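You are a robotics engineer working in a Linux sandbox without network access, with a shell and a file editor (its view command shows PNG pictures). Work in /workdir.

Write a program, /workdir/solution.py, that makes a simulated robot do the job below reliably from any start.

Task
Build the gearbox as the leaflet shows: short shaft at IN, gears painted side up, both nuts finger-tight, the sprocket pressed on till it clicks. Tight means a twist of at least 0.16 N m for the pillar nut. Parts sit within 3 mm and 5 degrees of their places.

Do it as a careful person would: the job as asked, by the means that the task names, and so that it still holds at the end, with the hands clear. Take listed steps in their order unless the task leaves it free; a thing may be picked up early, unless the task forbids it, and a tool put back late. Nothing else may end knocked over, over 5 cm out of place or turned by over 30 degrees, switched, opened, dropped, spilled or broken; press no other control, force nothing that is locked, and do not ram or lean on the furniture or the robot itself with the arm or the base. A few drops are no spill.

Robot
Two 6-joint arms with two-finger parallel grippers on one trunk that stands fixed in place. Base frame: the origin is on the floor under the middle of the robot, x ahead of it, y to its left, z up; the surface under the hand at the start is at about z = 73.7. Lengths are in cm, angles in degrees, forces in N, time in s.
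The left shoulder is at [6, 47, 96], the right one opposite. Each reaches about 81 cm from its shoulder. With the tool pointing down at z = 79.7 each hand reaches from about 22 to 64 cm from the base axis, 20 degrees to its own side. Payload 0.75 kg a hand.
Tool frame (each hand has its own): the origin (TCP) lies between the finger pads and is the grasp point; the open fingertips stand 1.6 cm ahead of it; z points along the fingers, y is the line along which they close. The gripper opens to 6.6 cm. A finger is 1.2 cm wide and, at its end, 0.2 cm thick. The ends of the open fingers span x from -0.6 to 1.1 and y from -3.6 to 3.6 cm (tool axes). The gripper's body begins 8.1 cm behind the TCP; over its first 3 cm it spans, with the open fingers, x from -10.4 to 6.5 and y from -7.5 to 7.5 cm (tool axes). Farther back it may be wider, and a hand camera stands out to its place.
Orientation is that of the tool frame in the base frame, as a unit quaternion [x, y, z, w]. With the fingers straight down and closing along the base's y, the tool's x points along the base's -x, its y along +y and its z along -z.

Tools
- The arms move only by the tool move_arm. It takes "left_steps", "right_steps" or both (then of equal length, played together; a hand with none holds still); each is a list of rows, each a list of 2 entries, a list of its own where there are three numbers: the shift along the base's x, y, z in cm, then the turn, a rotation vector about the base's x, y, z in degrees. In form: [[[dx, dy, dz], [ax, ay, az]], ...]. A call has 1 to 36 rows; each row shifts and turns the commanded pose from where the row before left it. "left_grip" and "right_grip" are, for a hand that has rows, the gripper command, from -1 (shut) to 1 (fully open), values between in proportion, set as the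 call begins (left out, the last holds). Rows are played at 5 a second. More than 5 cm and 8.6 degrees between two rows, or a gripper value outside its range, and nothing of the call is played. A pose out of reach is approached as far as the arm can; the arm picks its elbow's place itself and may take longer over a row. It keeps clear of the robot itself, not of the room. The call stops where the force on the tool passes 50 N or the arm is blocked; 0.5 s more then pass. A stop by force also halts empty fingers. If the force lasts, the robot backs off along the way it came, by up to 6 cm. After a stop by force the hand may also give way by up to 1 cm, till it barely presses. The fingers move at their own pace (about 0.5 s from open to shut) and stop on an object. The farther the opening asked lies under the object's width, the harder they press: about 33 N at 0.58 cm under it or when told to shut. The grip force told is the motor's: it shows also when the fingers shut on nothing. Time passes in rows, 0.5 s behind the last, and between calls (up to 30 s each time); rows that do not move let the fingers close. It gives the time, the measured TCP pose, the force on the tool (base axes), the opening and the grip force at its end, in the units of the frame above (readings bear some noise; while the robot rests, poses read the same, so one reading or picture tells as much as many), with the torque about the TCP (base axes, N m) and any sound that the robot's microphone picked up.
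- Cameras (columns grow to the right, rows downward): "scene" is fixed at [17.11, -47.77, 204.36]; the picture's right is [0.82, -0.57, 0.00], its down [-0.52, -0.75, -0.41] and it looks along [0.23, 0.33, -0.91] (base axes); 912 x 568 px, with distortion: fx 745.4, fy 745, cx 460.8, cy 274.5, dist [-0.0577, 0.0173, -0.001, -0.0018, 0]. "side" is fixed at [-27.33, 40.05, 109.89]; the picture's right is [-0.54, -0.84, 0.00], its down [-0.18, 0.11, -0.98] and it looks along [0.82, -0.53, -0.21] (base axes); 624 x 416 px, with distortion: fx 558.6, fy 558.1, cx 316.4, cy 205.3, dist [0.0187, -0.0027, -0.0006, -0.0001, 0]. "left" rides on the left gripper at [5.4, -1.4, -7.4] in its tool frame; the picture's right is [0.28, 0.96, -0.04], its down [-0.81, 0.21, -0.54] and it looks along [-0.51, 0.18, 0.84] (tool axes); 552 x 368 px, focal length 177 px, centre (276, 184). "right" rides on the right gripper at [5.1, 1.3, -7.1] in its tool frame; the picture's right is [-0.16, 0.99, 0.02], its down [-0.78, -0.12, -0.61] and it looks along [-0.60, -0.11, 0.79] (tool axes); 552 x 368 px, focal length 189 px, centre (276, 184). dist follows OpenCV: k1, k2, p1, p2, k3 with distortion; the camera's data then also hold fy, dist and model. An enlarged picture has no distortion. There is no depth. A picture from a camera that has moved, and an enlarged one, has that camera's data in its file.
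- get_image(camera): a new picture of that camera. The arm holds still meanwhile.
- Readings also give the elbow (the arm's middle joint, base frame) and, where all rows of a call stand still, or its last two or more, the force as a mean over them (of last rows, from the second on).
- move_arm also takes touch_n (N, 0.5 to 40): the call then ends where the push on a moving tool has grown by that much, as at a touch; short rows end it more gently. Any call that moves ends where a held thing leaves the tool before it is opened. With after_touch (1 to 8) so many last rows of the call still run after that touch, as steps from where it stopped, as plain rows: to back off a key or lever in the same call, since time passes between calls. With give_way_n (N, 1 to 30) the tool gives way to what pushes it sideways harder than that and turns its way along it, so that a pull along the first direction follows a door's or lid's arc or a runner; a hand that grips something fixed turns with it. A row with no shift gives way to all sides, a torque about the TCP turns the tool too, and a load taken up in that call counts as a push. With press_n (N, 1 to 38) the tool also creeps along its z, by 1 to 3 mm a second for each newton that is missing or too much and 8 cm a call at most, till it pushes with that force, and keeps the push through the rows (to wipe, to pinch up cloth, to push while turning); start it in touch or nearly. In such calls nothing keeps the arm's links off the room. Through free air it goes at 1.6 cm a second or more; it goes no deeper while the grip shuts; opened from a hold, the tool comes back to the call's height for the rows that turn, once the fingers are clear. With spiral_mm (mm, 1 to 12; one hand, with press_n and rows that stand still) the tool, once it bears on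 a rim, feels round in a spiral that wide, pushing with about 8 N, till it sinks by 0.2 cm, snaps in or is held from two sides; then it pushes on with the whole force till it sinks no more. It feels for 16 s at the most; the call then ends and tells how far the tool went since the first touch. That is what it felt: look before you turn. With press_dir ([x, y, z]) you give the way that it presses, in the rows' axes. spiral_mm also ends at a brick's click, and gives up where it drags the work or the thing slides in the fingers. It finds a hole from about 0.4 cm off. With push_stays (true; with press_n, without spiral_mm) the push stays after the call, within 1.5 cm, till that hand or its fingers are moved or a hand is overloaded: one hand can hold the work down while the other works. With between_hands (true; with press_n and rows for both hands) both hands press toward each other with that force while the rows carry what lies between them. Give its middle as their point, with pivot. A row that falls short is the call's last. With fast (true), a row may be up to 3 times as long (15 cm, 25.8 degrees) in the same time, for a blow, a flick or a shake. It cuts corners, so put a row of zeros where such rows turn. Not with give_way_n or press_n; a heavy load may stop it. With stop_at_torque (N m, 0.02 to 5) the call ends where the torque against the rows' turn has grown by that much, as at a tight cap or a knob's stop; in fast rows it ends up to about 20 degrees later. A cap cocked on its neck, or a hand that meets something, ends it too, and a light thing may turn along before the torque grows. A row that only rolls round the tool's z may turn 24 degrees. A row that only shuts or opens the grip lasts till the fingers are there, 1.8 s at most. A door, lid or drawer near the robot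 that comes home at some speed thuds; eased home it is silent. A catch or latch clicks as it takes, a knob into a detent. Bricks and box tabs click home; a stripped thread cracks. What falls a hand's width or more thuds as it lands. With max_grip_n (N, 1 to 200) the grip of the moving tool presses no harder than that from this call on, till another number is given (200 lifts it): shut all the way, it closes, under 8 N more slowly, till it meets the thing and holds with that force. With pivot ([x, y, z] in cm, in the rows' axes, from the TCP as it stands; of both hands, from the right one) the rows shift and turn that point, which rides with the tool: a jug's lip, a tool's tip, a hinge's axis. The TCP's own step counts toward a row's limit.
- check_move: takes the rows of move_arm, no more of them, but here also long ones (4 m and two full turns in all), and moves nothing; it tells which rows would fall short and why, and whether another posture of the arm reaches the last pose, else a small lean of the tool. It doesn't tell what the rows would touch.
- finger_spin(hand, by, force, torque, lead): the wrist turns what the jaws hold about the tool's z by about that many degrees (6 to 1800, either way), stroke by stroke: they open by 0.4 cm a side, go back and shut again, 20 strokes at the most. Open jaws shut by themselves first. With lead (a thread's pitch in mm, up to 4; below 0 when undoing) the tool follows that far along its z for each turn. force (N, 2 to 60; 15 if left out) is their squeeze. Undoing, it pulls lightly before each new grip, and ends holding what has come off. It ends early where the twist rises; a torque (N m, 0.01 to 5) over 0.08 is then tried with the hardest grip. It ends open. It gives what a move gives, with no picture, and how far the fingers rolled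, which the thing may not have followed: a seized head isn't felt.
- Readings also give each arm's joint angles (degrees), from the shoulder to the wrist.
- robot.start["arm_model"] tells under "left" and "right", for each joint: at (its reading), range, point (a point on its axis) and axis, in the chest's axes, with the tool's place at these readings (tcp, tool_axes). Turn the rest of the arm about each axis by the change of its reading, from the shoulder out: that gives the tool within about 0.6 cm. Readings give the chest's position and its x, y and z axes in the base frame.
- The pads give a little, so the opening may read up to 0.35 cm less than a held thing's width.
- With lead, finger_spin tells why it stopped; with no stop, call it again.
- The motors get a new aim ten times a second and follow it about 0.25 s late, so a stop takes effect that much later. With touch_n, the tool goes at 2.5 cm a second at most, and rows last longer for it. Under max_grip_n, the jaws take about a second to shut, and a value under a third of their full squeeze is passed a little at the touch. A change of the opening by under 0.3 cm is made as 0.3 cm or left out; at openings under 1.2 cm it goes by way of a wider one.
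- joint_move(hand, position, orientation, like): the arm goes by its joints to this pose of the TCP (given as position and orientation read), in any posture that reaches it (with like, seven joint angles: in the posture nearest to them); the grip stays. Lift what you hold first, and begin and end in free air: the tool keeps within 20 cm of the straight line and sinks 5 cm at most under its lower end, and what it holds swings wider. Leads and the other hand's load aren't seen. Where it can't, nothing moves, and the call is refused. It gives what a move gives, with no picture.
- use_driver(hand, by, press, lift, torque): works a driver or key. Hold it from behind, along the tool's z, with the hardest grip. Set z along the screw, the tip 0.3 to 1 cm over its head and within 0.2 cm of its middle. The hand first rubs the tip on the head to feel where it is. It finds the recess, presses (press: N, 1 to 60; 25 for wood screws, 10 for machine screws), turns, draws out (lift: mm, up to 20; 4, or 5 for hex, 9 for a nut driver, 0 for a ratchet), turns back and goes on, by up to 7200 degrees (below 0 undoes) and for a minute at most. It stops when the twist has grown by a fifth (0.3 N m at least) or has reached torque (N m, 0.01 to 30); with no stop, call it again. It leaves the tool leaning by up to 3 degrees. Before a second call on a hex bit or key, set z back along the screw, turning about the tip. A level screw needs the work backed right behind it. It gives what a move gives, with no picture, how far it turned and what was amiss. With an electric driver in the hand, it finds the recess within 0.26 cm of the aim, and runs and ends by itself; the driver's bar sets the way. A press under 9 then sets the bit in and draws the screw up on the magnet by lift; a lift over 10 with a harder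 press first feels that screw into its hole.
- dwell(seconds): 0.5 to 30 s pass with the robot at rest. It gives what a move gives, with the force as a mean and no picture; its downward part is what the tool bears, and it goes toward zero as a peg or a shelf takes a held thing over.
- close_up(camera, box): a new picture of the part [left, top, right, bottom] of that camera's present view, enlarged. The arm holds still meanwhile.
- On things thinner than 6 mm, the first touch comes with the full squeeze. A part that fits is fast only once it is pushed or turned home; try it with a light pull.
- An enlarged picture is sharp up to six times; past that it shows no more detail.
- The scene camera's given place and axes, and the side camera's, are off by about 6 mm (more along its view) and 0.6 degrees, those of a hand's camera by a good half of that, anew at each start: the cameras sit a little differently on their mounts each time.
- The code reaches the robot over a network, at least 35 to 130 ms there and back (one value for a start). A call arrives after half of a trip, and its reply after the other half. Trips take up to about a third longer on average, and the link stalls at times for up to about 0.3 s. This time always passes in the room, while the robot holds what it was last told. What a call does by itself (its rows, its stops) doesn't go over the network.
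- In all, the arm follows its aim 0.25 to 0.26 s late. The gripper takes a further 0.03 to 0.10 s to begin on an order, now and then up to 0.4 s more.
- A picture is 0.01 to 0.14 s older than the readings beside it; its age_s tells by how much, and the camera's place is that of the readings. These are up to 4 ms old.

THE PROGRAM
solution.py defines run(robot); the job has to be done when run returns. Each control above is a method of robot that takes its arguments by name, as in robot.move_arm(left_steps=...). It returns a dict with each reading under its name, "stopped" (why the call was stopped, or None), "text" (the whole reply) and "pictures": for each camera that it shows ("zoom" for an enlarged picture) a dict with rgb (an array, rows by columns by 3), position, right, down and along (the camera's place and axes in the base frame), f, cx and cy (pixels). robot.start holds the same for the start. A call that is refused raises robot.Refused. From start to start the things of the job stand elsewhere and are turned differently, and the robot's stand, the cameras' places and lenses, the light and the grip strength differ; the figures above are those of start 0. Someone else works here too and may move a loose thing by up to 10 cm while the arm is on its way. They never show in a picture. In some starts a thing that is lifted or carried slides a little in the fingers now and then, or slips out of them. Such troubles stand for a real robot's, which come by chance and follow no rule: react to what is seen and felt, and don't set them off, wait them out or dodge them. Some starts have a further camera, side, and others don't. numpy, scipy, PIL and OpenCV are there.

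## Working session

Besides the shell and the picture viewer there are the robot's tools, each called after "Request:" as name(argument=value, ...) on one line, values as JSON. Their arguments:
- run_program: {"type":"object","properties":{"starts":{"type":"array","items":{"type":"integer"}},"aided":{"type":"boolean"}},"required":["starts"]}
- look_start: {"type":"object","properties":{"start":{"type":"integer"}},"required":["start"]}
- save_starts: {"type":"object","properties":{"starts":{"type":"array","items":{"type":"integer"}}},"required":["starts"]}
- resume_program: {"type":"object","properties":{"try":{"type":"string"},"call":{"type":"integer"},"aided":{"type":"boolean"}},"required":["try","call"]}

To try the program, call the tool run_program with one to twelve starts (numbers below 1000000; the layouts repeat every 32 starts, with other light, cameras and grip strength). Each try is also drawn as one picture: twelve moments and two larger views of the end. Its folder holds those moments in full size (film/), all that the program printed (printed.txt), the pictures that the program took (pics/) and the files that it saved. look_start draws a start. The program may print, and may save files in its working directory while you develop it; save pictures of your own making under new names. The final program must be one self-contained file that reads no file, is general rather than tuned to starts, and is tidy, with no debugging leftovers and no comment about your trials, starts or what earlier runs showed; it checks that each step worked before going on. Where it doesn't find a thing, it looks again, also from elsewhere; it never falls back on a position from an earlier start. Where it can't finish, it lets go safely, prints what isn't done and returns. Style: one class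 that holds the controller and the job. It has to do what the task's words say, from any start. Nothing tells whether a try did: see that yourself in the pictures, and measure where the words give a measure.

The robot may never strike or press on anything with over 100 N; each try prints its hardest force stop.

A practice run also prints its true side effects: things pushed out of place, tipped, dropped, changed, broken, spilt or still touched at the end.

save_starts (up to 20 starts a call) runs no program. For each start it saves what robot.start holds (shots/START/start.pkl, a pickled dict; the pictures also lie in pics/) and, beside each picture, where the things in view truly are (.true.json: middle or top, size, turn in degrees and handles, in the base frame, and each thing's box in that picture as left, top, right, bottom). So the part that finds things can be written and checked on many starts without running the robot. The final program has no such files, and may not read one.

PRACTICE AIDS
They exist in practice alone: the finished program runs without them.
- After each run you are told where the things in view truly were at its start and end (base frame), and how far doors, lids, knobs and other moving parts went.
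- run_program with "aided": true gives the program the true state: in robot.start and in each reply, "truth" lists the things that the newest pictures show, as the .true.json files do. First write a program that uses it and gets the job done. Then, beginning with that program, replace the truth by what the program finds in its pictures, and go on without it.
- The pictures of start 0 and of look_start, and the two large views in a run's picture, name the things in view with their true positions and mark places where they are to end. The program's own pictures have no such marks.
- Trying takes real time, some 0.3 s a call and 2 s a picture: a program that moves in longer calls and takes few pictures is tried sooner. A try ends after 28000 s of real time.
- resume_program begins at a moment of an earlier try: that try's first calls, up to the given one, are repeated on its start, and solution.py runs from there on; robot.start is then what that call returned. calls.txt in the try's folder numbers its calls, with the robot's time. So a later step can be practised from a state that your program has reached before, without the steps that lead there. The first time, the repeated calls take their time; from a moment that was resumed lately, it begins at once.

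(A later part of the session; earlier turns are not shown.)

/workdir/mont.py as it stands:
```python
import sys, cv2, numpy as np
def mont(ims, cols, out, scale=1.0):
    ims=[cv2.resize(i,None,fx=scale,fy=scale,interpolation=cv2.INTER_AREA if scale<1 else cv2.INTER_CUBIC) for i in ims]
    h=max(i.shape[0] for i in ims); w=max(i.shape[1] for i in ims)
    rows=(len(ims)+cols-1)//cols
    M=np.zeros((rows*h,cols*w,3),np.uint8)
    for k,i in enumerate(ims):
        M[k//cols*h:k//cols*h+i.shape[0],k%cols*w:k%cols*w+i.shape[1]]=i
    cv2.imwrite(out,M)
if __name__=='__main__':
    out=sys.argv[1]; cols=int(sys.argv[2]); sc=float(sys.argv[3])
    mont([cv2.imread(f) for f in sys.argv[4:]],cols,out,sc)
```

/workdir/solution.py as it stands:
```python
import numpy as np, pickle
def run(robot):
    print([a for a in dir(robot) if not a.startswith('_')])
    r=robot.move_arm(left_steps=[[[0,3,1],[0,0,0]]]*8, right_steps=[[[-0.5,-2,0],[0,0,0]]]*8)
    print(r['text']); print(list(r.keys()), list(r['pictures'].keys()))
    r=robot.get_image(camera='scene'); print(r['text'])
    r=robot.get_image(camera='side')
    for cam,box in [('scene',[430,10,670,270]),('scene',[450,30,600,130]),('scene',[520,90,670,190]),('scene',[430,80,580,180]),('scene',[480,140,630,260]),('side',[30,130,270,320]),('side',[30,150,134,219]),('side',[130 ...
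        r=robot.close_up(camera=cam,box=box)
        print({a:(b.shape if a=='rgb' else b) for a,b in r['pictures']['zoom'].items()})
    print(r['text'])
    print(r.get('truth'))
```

View /workdir/tmp/a.png

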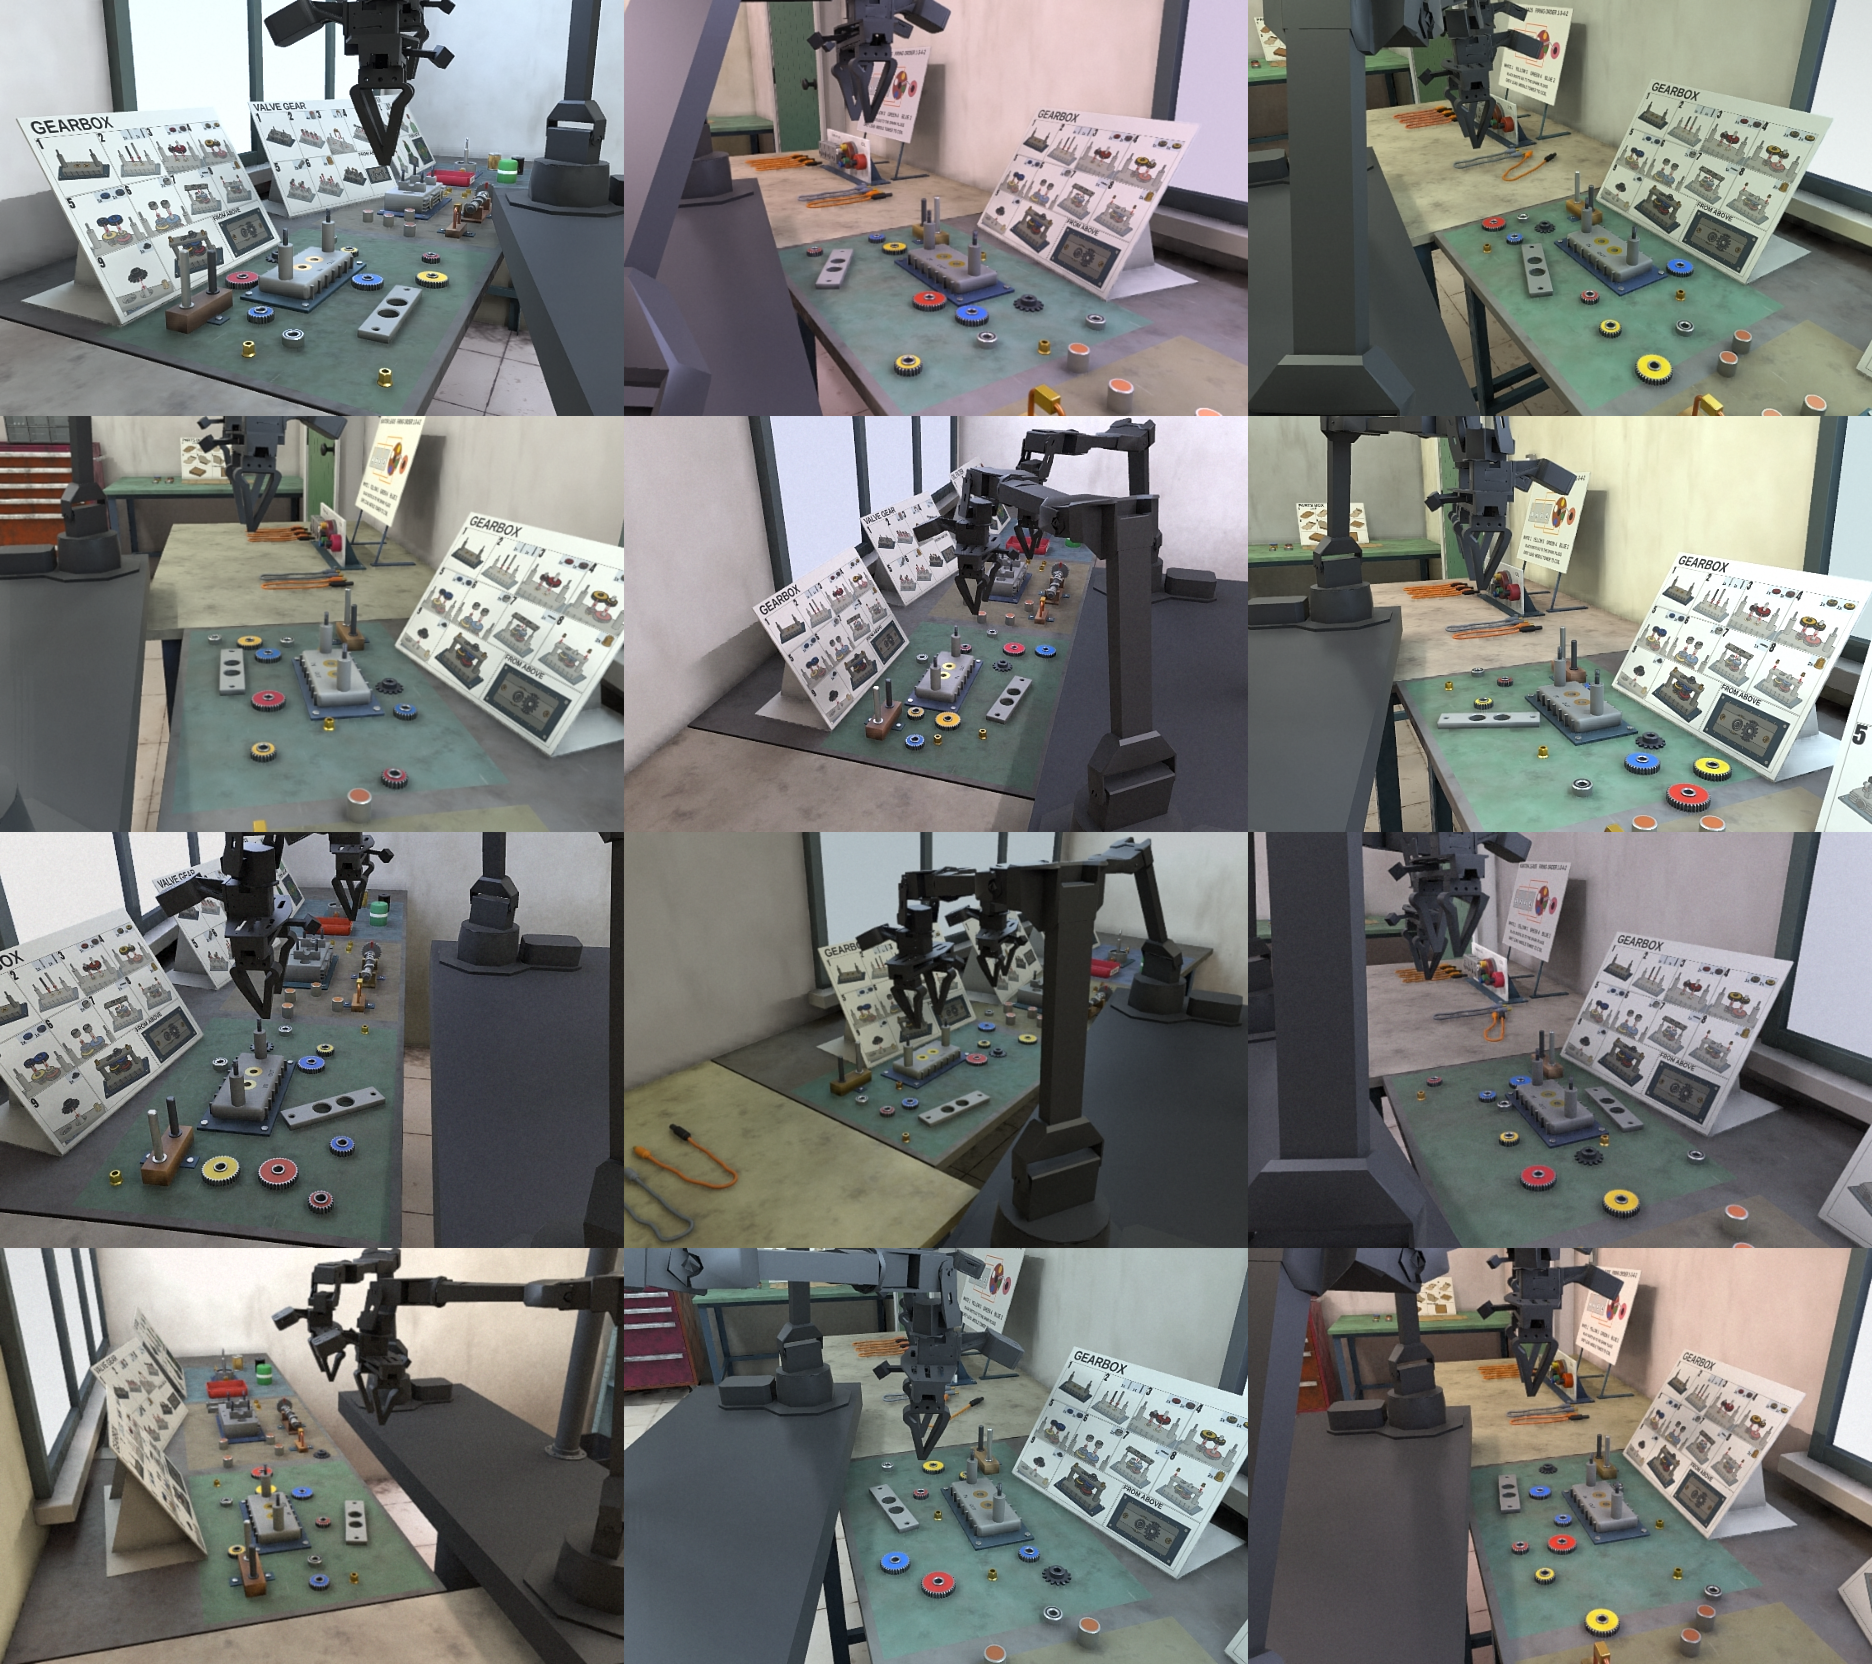

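View /workdir/tmp/b.png

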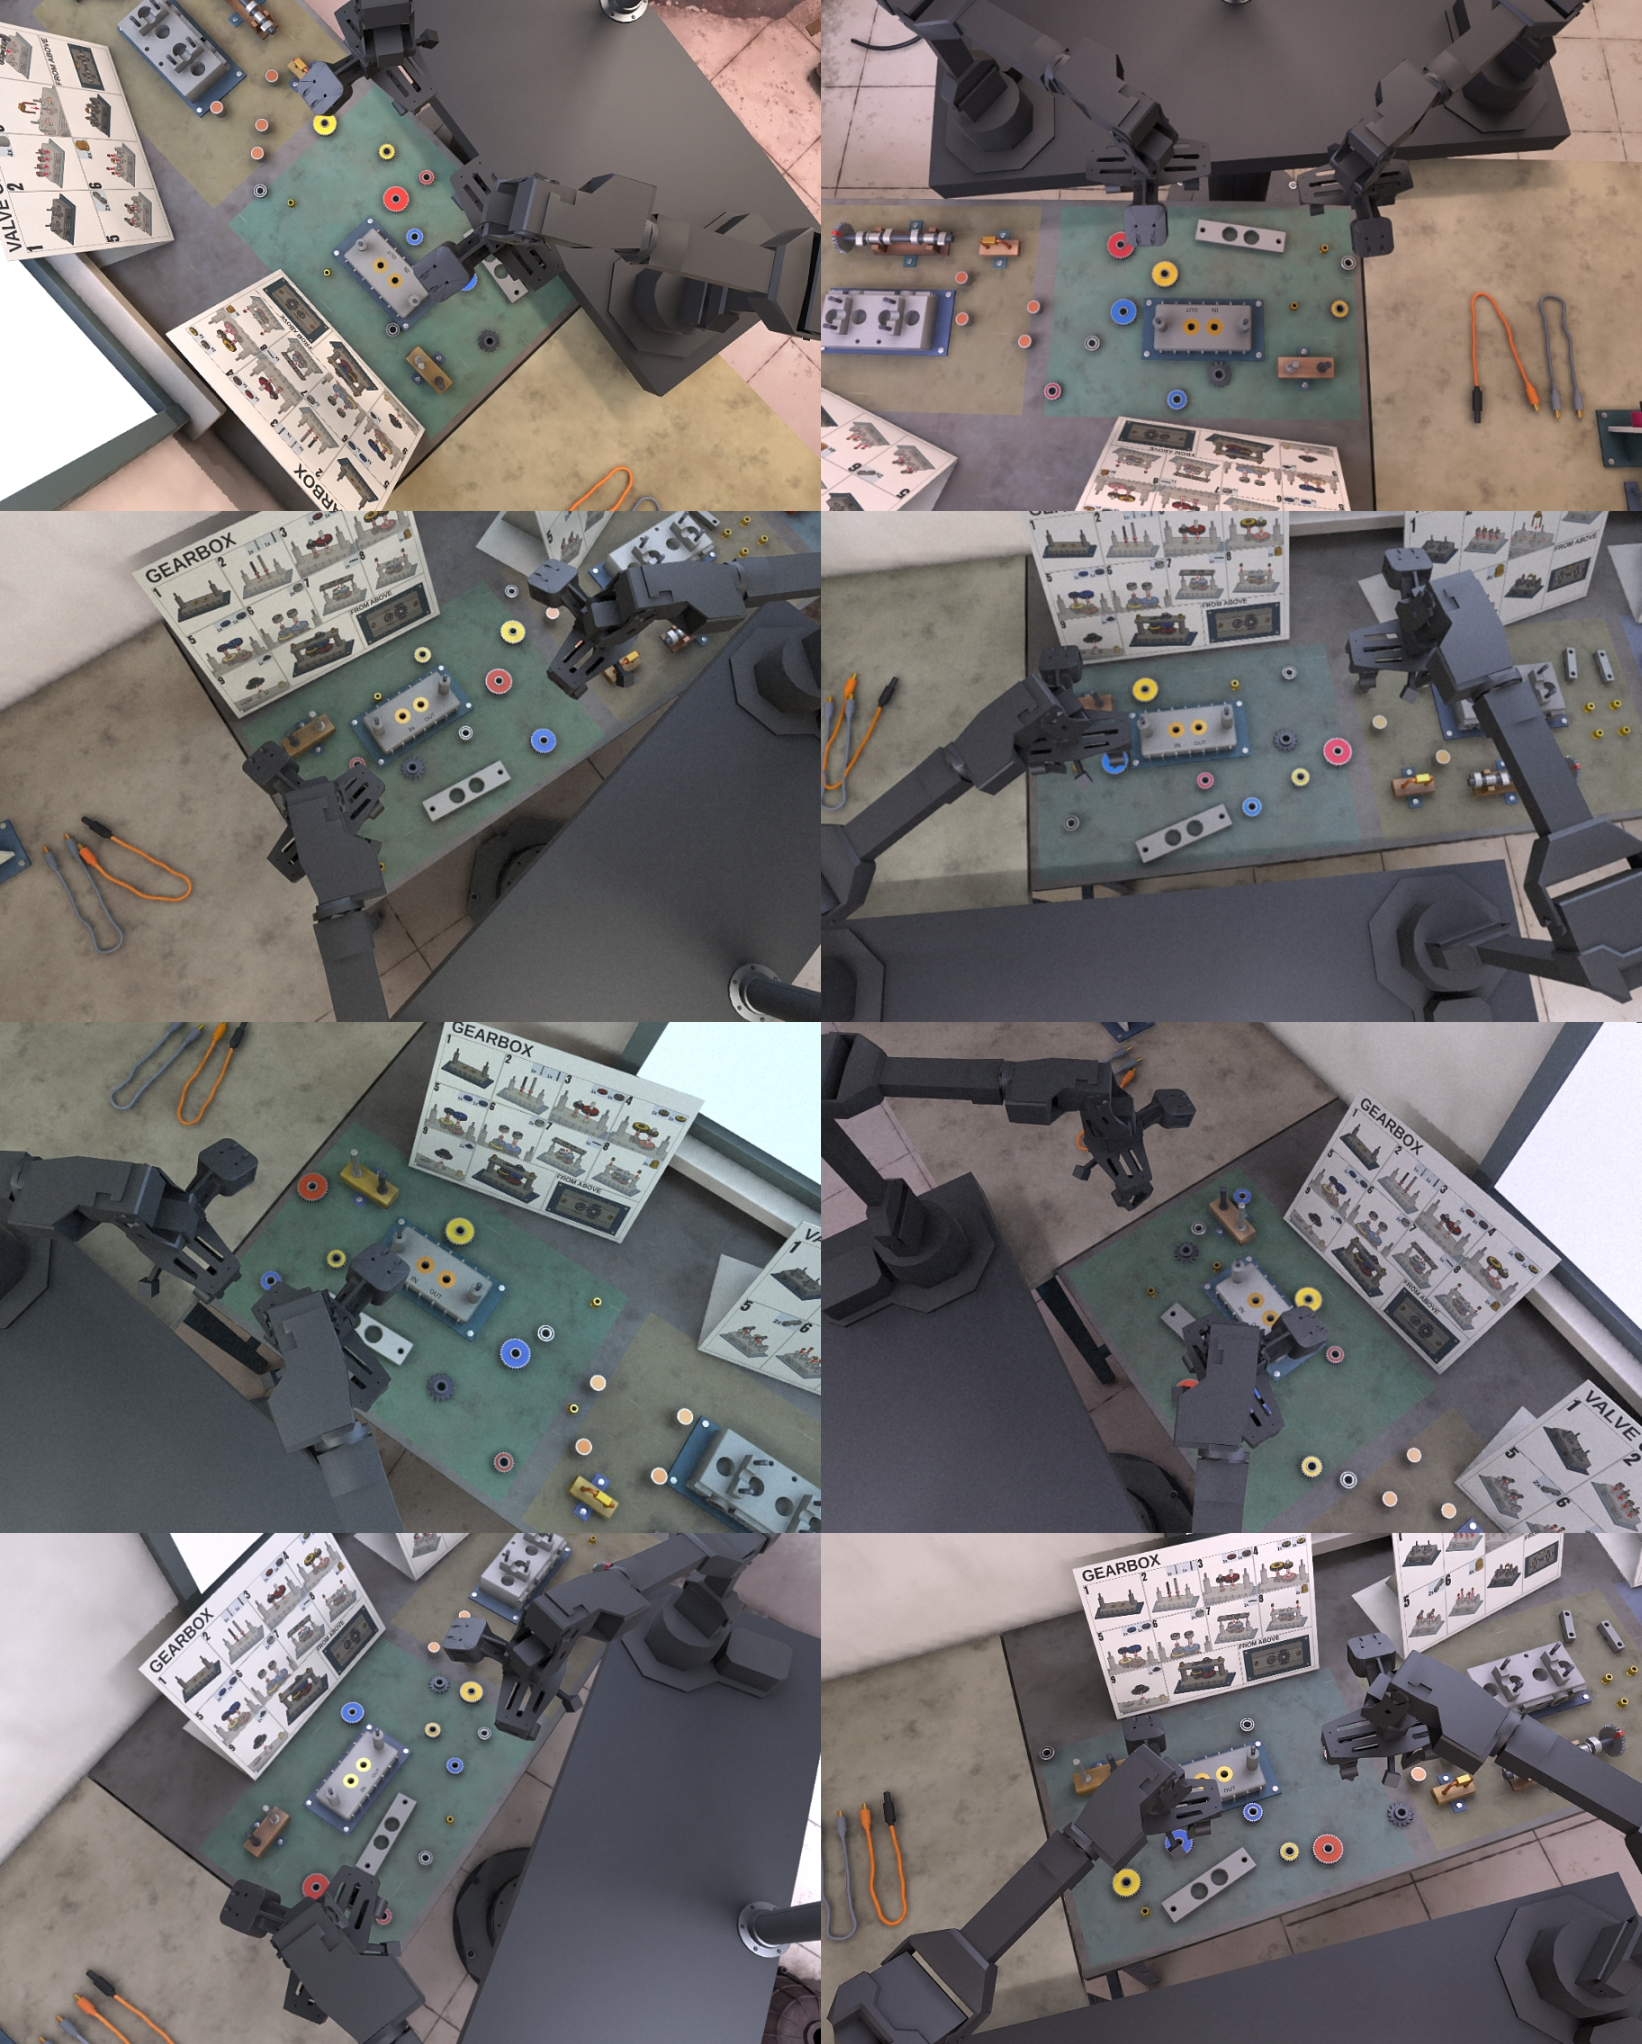

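```bash
cd /workdir
cat > explib.py <<'E'
import numpy as np, pickle, time
from scipy.spatial.transform import Rotation as Rot
R0=np.diag([-1.,1,-1])
def Rz(d): return Rot.from_euler('z',d,degrees=True).as_matrix()
def Rv(v): return Rot.from_rotvec(v,degrees=True).as_matrix()
class X:
    def __init__(s,robot):
        s.r=robot; s.last=robot.start; s.log=[]; s.n=0
        s.cmd={h:s.pose(h) for h in('left','right')}
    def pose(s,h): return np.array(s.last[h+'_position'],float),Rot.from_quat(s.last[h+'_orientation']).as_matrix()
    def call(s,name,**k):
        t=time.time()
        r=getattr(s.r,name)(**k); s.n+=1
        if 'left_position' in r: s.last=r
        e={a:b for a,b in r.items() if a!='pictures'}
        e['pictures']={c:{a:b for a,b in p.items() if a!='rgb'} for c,p in r.get('pictures',{}).items()}
        s.log.append(dict(n=s.n,name=name,args=k,r=e,cmd={h:(v[0].copy(),v[1].copy()) for h,v in s.cmd.items()},last={a:b for a,b in s.last.items() if a!='pictures'},wall=time.time()-t))
        return r
    def goto(s,h,p,R=None,step=3,**k):
        p0,Ra=s.cmd[h]; R=Ra if R is None else R; p=np.array(p,float)
        rv=Rot.from_matrix(R@Ra.T).as_rotvec(degrees=True)
        n=int(max(1,np.ceil(np.linalg.norm(p-p0)/step),np.ceil(np.linalg.norm(rv)/8)))
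        s.cmd[h]=(p,R)
        return s.call('move_arm',**{h+'_steps':[[((p-p0)/n).tolist(),(rv/n).tolist()]]*n},**k)
    def rel(s,h,d,**k): return s.goto(h,s.cmd[h][0]+d,**k)
    def show(s,h,tag=''):
        p,R=s.pose(h); c,Rc=s.cmd[h]
        print(s.n,tag,'t',s.last['time_s'],'cmd',c.round(2),'read-cmd',(p-c).round(2),Rot.from_matrix(R@Rc.T).as_rotvec(degrees=True).round(2),'F',s.last[h+'_contact_force'],'open',s.last[h+'_opening'],s.last[h+'_grip_force'],s.last['stopped'])
    def zoom_at(s,cam,P,half):
        c=s.r.start['pictures'][cam]; d=np.array(P)-c['position']; z=d@c['along']
        u=c['cx']+c['f']*(d@c['right'])/z; v=c['cy']+c['f']*(d@c['down'])/z; w=c['f']*half/z
        H,W=c['rgb'].shape[:2]
        return s.call('close_up',camera=cam,box=[int(max(0,u-w*W/H)),int(max(0,v-w)),int(min(W,u+w*W/H)),int(min(H,v+w))])
    def save(s): pickle.dump(s.log,open('log.pkl','wb'))
E
cat explib.py > solution.py; cat >> solution.py <<'E'
def run(robot):
    x=X(robot); h='left'
    x.goto('right',[28,-40,100],R0)
    x.goto(h,[35,5,92],Rz(-30)@R0); x.show(h)
    x.zoom_at('side',x.pose(h)[0]+[0,0,9],13); x.zoom_at('side',x.pose(h)[0]+[0,0,2],5)
    x.goto(h,[35,5,92],left_grip=-1); x.show(h)
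    x.zoom_at('side',x.pose(h)[0]+[0,0,2],5); x.call('get_image',camera=h); x.call('close_up',camera=h,box=[184,123,368,245])
    x.goto(h,[35,5,92],Rz(60)@R0); x.show(h)
    x.zoom_at('side',x.pose(h)[0]+[0,0,9],13); x.zoom_at('side',x.pose(h)[0]+[0,0,2],5)
    x.goto(h,[51,0,92],R0,left_grip=1); x.show(h)
    r=x.call('get_image',camera=h); print(r.keys())
    for i in range(2): x.rel(h,[0,0,0]); x.show(h)
    for d in ([.1,0,0],[-.1,0,0],[0,.1,0],[0,-.1,0],[0,0,.1],[0,0,-.1]):
        for i in range(8): x.rel(h,np.array(d)*2); x.show(h,str(d))
        x.call('get_image',camera=h)
    print([ (e['name'],round(e['wall'],2)) for e in x.log[:20]])
    x.save()
E
```

```text
(no output)
```

Request:
run_program(starts=[0], aided=true)

```text
start 0: the program ran to its end; ended at 50 s after 69 calls; force stops 0; side effects: none; picture: runs/004_start0/film.png
truly, at the start (base frame, cm): short shaft middle [57.1, 19.8, 78.1], turned -83.0 degrees; long shaft middle [57.8, 14.6, 78.9], turned -83.0 degrees; small red gear middle [55.0, 10.4, 74.4], turned 148.0 degrees; large red gear middle [38.1, -11.3, 74.4], turned -75.0 degrees; large yellow gear middle [45.5, 12.2, 74.4], turned 136.0 degrees; small yellow gear middle [45.2, -13.9, 74.4], turned -45.0 degrees; small blue gear middle [62.2, -22.5, 74.4], turned -50.0 degrees; large blue gear middle [44.7, -24.5, 74.4], turned -99.0 degrees; ball bearing middle [51.4, 17.2, 74.4], turned 104.0 degrees; ball bearing middle [53.8, -30.3, 74.4], turned 38.0 degrees; bearing plate middle [39.6, 3.8, 74.3], turned -81.0 degrees; pillar nut middle [59.9, -16.9, 74.4], turned 128.0 degrees; pillar nut middle [44.4, 1.1, 74.4], turned 175.0 degrees; chain sprocket middle [33.0, 6.0, 74.4], turned 137.0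 degrees; oil pipe middle [43.1, -43.2, 76.8], turned -83.0 degrees; tappet bucket middle [47.7, -41.4, 75.1], turned -36.0 degrees
truly, at the end (base frame, cm): short shaft middle [57.1, 19.8, 78.1], turned -83.0 degrees; long shaft middle [57.8, 14.6, 78.9], turned -83.0 degrees; small red gear middle [55.0, 10.4, 74.4], turned 148.0 degrees; large red gear middle [38.1, -11.3, 74.4], turned -75.0 degrees; large yellow gear middle [45.5, 12.2, 74.4], turned 136.0 degrees; small yellow gear middle [45.2, -13.9, 74.4], turned -45.0 degrees; small blue gear middle [62.2, -22.5, 74.4], turned -50.0 degrees; large blue gear middle [44.7, -24.5, 74.4], turned -99.0 degrees; ball bearing middle [51.4, 17.2, 74.4], turned 104.0 degrees; ball bearing middle [53.8, -30.3, 74.4], turned 38.0 degrees; bearing plate middle [39.6, 3.8, 74.3], turned -81.0 degrees; pillar nut middle [59.9, -16.9, 74.4], turned 128.0 degrees; pillar nut middle [44.4, 1.1, 74.4], turned 175.0 degrees; chain sprocket middle [33.0, 6.0, 74.4], turned 137.0 degrees; oil pipe middle [43.1, -43.2, 76.8], turned -83.0 degrees; tappet bucket middle [47.7, -41.4, 75.1], turned -36.0 degrees
, 0, 0.1] t 37.8 cmd [51.   0.  92.2] read-cmd [-8.23  2.96 -0.31] [ 0.35 -0.46 27.18] F [-11.4, 13.6, -4.2] open 6.58 0.1 None
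53 [0, 0, 0.1] t 38.6 cmd [51.   0.  92.4] read-cmd [-8.25  3.   -0.3 ] [ 0.35 -0.46 27.18] F [-10.3, 13.8, -2.1] open 6.58 0.1 None
54 [0, 0, 0.1] t 39.4 cmd [51.   0.  92.6] read-cmd [-8.24  2.96 -0.25] [ 0.35 -0.46 27.18] F [-11.6, 13.6, -2.8] open 6.58 0.2 None
55 [0, 0, 0.1] t 40.2 cmd [51.   0.  92.8] read-cmd [-8.22  2.94 -0.27] [ 0.23 -0.58 27.18] F [-10.3, 13.7, -3.0] open 6.58 0.1 None
56 [0, 0, 0.1] t 41.0 cmd [51.  0. 93.] read-cmd [-8.2   2.93 -0.31] [ 0.35 -0.46 27.18] F [-10.1, 14.1, -3.2] open 6.58 0.2 None
57 [0, 0, 0.1] t 41.7 cmd [51.   0.  93.2] read-cmd [-8.23  2.94 -0.35] [ 0.35 -0.46 27.18] F [-11.0, 13.5, -3.3] open 6.58 0.0 None
58 [0, 0, 0.1] t 42.5 cmd [51.   0.  93.4] read-cmd [-8.18  2.93 -0.26] [ 0.23 -0.58 27.18] F [-10.8, 13.1, -2.8] open 6.58 0.0 None
59 [0, 0, 0.1] t 43.3 cmd [51.   0.  93.6] read-cmd [-8.18  2.9  -0.28] [ 0.23 -0.58 27.18] F [-9.4, 11.9, -1.9] open 6.58 0.1 None
61 [0, 0, -0.1] t 44.1 cmd [51.   0.  93.4] read-cmd [-8.13  2.82 -0.19] [ 0.   -0.69 27.18] F [4.7, -5.2, 3.4] open 6.58 0.2 None
62 [0, 0, -0.1] t 44.9 cmd [51.   0.  93.2] read-cmd [-8.1   2.8  -0.16] [ 0.   -0.69 27.18] F [4.6, -4.3, 2.7] open 6.58 0.0 None
63 [0, 0, -0.1] t 45.7 cmd [51.  0. 93.] read-cmd [-8.09  2.8  -0.26] [ 0.   -0.58 27.18] F [5.4, -6.0, 3.4] open 6.58 0.1 None
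64 [0, 0, -0.1] t 46.5 cmd [51.   0.  92.8] read-cmd [-8.11  2.83 -0.42] [ 0.12 -0.58 27.18] F [6.1, -5.6, 2.1] open 6.58 0.1 None
65 [0, 0, -0.1] t 47.3 cmd [51.   0.  92.6] read-cmd [-8.12  2.82 -0.58] [ 0.23 -0.58 27.18] F [7.3, -8.6, 1.8] open 6.58 0.1 None
66 [0, 0, -0.1] t 48.0 cmd [51.   0.  92.4] read-cmd [-8.14  2.87 -0.65] [ 0.46 -0.35 27.18] F [7.9, -9.2, 1.9] open 6.58 0.0 None
67 [0, 0, -0.1] t 48.8 cmd [51.   0.  92.2] read-cmd [-8.14  2.86 -0.61] [ 0.46 -0.35 27.18] F [7.1, -9.4, 1.6] open 6.58 0.0 None
68 [0, 0, -0.1] t 49.6 cmd [51.  0. 92.] read-cmd [-8.17  2.88 -0.82] [ 0.58 -0.35 27.18] F [8.7, -10.8, 1.7] open 6.58 0.1 None
[('move_arm', 1.05), ('move_arm', 0.63), ('close_up', 0.42), ('close_up', 0.32), ('move_arm', 0.54), ('close_up', 0.31), ('get_image', 0.24), ('close_up', 0.42), ('move_arm', 1.37), ('close_up', 0.38), ('close_up', 0.31), ('move_arm', 0.77), ('get_image', 0.31), ('move_arm', 0.37), ('move_arm', 0.6), ('move_arm', 0.36), ('move_arm', 0.35), ('move_arm', 0.35), ('move_arm', 0.35), ('move_arm', 0.34)]
```

```bash
cd /workdir; head -45 runs/004_start0/printed.txt | cut -c1-220; ls runs/004_start0 runs/004_start0/pics | grep -v json; P=runs/004_start0/pics; python3 mont.py tmp/a.png 3 1 $P/00{3,4,6}_zoom.png $P/01{0,1}_zoom.png $P/007_left.png $P/008_zoom.png $P/013_left.png
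```

```text
2  t 3.6 cmd [35.  5. 92.] read-cmd [-0.01  0.54 -0.11] [0.18 0.66 0.82] F [-6.4, 8.5, -0.6] open 6.59 0.0 None
5  t 4.9 cmd [35.  5. 92.] read-cmd [-0.03  0.41 -0.19] [-0.18  0.64  0.45] F [-6.0, 8.3, -0.6] open 0.0 25.9 None
9  t 8.1 cmd [35.  5. 92.] read-cmd [-0.05  0.37 -0.05] [ 1.11 -0.55 -0.25] F [-4.4, 6.5, -0.4] open 0.0 26.2 None
12  t 9.9 cmd [51.  0. 92.] read-cmd [-7.47  2.28 -0.06] [ 0.35 -0.58 27.18] F [-6.6, 5.7, 0.4] open 6.58 0.2 None
dict_keys(['stopped', 'text', 'taken', 'truth', 'pictures'])
14  t 10.7 cmd [51.  0. 92.] read-cmd [-7.48  2.25 -0.28] [ 0.46 -0.35 27.18] F [-4.8, 5.5, 0.2] open 6.58 0.0 None
15  t 11.5 cmd [51.  0. 92.] read-cmd [-7.5   2.3  -0.11] [ 0.46 -0.35 27.18] F [-3.5, 3.9, 0.5] open 6.58 0.0 None
16 [0.1, 0, 0] t 12.3 cmd [51.2  0.  92. ] read-cmd [-7.67  2.26 -0.14] [ 0.46 -0.46 27.18] F [-3.8, 4.3, 0.7] open 6.58 0.0 None
17 [0.1, 0, 0] t 13.1 cmd [51.4  0.  92. ] read-cmd [-7.73  2.38 -0.26] [ 0.58 -0.35 27.18] F [-4.7, 4.2, 0.9] open 6.58 0.0 None
18 [0.1, 0, 0] t 13.9 cmd [51.6  0.  92. ] read-cmd [-7.94  2.38 -0.19] [ 0.46 -0.46 27.18] F [-2.9, 3.8, 0.9] open 6.58 0.0 None
19 [0.1, 0, 0] t 14.7 cmd [51.8  0.  92. ] read-cmd [-8.01  2.43 -0.21] [ 0.46 -0.46 27.18] F [-3.1, 2.7, 1.3] open 6.58 0.1 None
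20 [0.1, 0, 0] t 15.4 cmd [52.  0. 92.] read-cmd [-8.11  2.53 -0.28] [ 0.46 -0.46 27.18] F [-2.2, 2.9, 1.3] open 6.58 0.0 None
21 [0.1, 0, 0] t 16.2 cmd [52.2  0.  92. ] read-cmd [-8.28  2.55 -0.27] [ 0.46 -0.46 27.18] F [-3.0, 2.4, 1.3] open 6.58 0.1 None
22 [0.1, 0, 0] t 17.0 cmd [52.4  0.  92. ] read-cmd [-8.37  2.55 -0.45] [ 0.46 -0.46 27.18] F [-0.2, -1.4, -0.4] open 6.58 0.0 None
23 [0.1, 0, 0] t 17.8 cmd [52.6  0.  92. ] read-cmd [-8.56  2.53 -0.26] [ 0.23 -0.46 27.18] F [-2.9, 2.8, 1.0] open 6.58 0.0 None
25 [-0.1, 0, 0] t 18.7 cmd [52.4  0.  92. ] read-cmd [-8.36  2.56 -0.59] [ 0.46 -0.46 27.18] F [1.0, -1.1, -0.5] open 6.58 0.0 None
26 [-0.1, 0, 0] t 19.4 cmd [52.2  0.  92. ] read-cmd [-8.3   2.72 -1.34] [ 1.04 -0.12 27.18] F [8.9, -9.2, -0.6] open 6.58 0.1 None
27 [-0.1, 0, 0] t 20.2 cmd [52.  0. 92.] read-cmd [-8.25  2.89 -1.54] [ 1.39  0.   27.18] F [11.7, -12.6, 1.0] open 6.58 0.1 None
28 [-0.1, 0, 0] t 21.0 cmd [51.8  0.  92. ] read-cmd [-8.15  2.99 -1.52] [ 1.39  0.   27.18] F [11.9, -14.2, 1.0] open 6.58 0.0 None
29 [-0.1, 0, 0] t 21.8 cmd [51.6  0.  92. ] read-cmd [-8.21  2.92 -1.57] [ 1.39  0.   27.07] F [12.3, -14.8, 0.6] open 6.58 0.0 None
30 [-0.1, 0, 0] t 22.6 cmd [51.4  0.  92. ] read-cmd [-8.12  2.98 -1.45] [ 1.39  0.   27.18] F [13.4, -15.3, 0.1] open 6.58 0.0 None
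31 [-0.1, 0, 0] t 23.5 cmd [51.2  0.  92. ] read-cmd [-8.11  2.95 -1.53] [ 1.39  0.   27.18] F [13.7, -15.1, -0.6] open 6.58 0.0 None
32 [-0.1, 0, 0] t 24.3 cmd [51.  0. 92.] read-cmd [-8.15  2.95 -1.59] [ 1.39  0.   27.07] F [13.3, -14.7, 1.1] open 6.58 0.1 None
34 [0, 0.1, 0] t 25.2 cmd [51.   0.2 92. ] read-cmd [-8.21  2.83 -1.54] [ 1.39  0.   27.07] F [12.4, -15.8, 0.3] open 6.58 0.0 None
35 [0, 0.1, 0] t 25.9 cmd [51.   0.4 92. ] read-cmd [-8.3   2.73 -1.5 ] [ 1.27  0.   27.07] F [13.2, -14.9, 1.3] open 6.58 0.0 None
36 [0, 0.1, 0] t 26.7 cmd [51.   0.6 92. ] read-cmd [-8.47  2.75 -1.44] [ 1.39  0.   27.07] F [12.4, -15.2, 0.7] open 6.58 0.1 None
37 [0, 0.1, 0] t 27.5 cmd [51.   0.8 92. ] read-cmd [-8.51  2.6  -1.44] [ 1.27  0.   27.07] F [12.1, -15.1, 0.8] open 6.58 0.2 None
38 [0, 0.1, 0] t 28.3 cmd [51.  1. 92.] read-cmd [-8.48  2.63 -1.45] [ 1.27  0.   27.18] F [12.4, -14.6, 1.5] open 6.58 0.0 None
39 [0, 0.1, 0] t 29.1 cmd [51.   1.2 92. ] read-cmd [-8.49  2.55 -1.45] [ 1.27  0.   27.18] F [12.8, -15.3, 0.8] open 6.58 0.1 None
40 [0, 0.1, 0] t 29.8 cmd [51.   1.4 92. ] read-cmd [-8.53  2.62 -1.32] [ 1.27  0.   27.18] F [11.2, -14.8, 1.0] open 6.58 0.0 None
41 [0, 0.1, 0] t 30.6 cmd [51.   1.6 92. ] read-cmd [-8.59  2.62 -1.37] [ 1.27  0.   27.18] F [11.6, -15.0, 0.8] open 6.58 0.0 None
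43 [0, -0.1, 0] t 31.5 cmd [51.   1.4 92. ] read-cmd [-8.63  2.87 -1.34] [ 1.5   0.   27.18] F [-3.9, 3.7, -3.4] open 6.58 0.1 None
44 [0, -0.1, 0] t 32.2 cmd [51.   1.2 92. ] read-cmd [-8.49  2.9  -0.72] [ 0.81 -0.23 27.18] F [-7.6, 8.1, -2.9] open 6.58 0.0 None
45 [0, -0.1, 0] t 33.0 cmd [51.  1. 92.] read-cmd [-8.33  2.91 -0.25] [ 0.35 -0.46 27.18] F [-4.4, 4.9, -0.4] open 6.58 0.1 None
46 [0, -0.1, 0] t 33.8 cmd [51.   0.8 92. ] read-cmd [-8.27  3.06 -0.26] [ 0.23 -0.58 27.18] F [-10.6, 12.9, -2.5] open 6.58 0.1 None
47 [0, -0.1, 0] t 34.6 cmd [51.   0.6 92. ] read-cmd [-8.14  3.09 -0.31] [ 0.23 -0.58 27.18] F [-10.1, 13.1, -2.4] open 6.58 0.1 None
48 [0, -0.1, 0] t 35.4 cmd [51.   0.4 92. ] read-cmd [-8.24  3.09 -0.21] [ 0.35 -0.46 27.18] F [-11.0, 13.5, -2.7] open 6.58 0.0 None
49 [0, -0.1, 0] t 36.2 cmd [51.   0.2 92. ] read-cmd [-8.26  3.06 -0.23] [ 0.23 -0.58 27.18] F [-10.8, 14.2, -2.8] open 6.58 0.1 None
50 [0, -0.1, 0] t 37.0 cmd [51.  0. 92.] read-cmd [-8.3   3.02 -0.25] [ 0.23 -0.58 27.18] F [-10.4, 13.7, -1.9] open 6.58 0.1 None
52 [0, 0, 0.1] t 37.8 cmd [51.   0.  92.2] read-cmd [-8.23  2.96 -0.31] [ 0.35 -0.46 27.18] F [-11.4, 13.6, -4.2] open 6.58 0.1 None
53 [0, 0, 0.1] t 38.6 cmd [51.   0.  92.4] read-cmd [-8.25  3.   -0.3 ] [ 0.35 -0.46 27.18] F [-10.3, 13.8, -2.1] open 6.58 0.1 None
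54 [0, 0, 0.1] t 39.4 cmd [51.   0.  92.6] read-cmd [-8.24  2.96 -0.25] [ 0.35 -0.46 27.18] F [-11.6, 13.6, -2.8] open 6.58 0.2 None
55 [0, 0, 0.1] t 40.2 cmd [51.   0.  92.8] read-cmd [-8.22  2.94 -0.27] [ 0.23 -0.58 27.18] F [-10.3, 13.7, -3.0] open 6.58 0.1 None
56 [0, 0, 0.1] t 41.0 cmd [51.  0. 93.] read-cmd [-8.2   2.93 -0.31] [ 0.35 -0.46 27.18] F [-10.1, 14.1, -3.2] open 6.58 0.2 None
57 [0, 0, 0.1] t 41.7 cmd [51.   0.  93.2] read-cmd [-8.23  2.94 -0.35] [ 0.35 -0.46 27.18] F [-11.0, 13.5, -3.3] open 6.58 0.0 None
runs/004_start0:
calls.txt
film
film.png
log.pkl
pics
printed.txt
solution.py

runs/004_start0/pics:
000_left.png
000_right.png
000_scene.png
000_side.png
003_zoom.png
004_zoom.png
006_zoom.png
007_left.png
009_zoom.png
011_zoom.png
012_zoom.png
014_left.png
027_left.png
037_left.png
047_left.png
057_left.png
067_left.png
078_left.png[ WARN:0@0.036] global loadsave.cpp:275 findDecoder imread_('runs/004_start0/pics/010_zoom.png'): can't open/read file: check file path/integrity
[ WARN:0@0.052] global loadsave.cpp:275 findDecoder imread_('runs/004_start0/pics/008_zoom.png'): can't open/read file: check file path/integrity
[ WARN:0@0.052] global loadsave.cpp:275 findDecoder imread_('runs/004_start0/pics/013_left.png'): can't open/read file: check file path/integrity
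Traceback (most recent call last):
  File "/workdir/mont.py", line 12, in <module>
    mont([cv2.imread(f) for f in sys.argv[4:]],cols,out,sc)
    ~~~~^^^^^^^^^^^^^^^^^^^^^^^^^^^^^^^^^^^^^^^^^^^^^^^^^^^
  File "/workdir/mont.py", line 3, in mont
    ims=[cv2.resize(i,None,fx=scale,fy=scale,interpolation=cv2.INTER_AREA if scale<1 else cv2.INTER_CUBIC) for i in ims]
         ~~~~~~~~~~^^^^^^^^^^^^^^^^^^^^^^^^^^^^^^^^^^^^^^^^^^^^^^^^^^^^^^^^^^^^^^^^^^^^^^^^^^^^^^^^^^^^^^^
cv2.error: OpenCV(4.12.0) /io/opencv/modules/imgproc/src/resize.cpp:4208: error: (-215:Assertion failed) !ssize.empty() in function 'resize'
```

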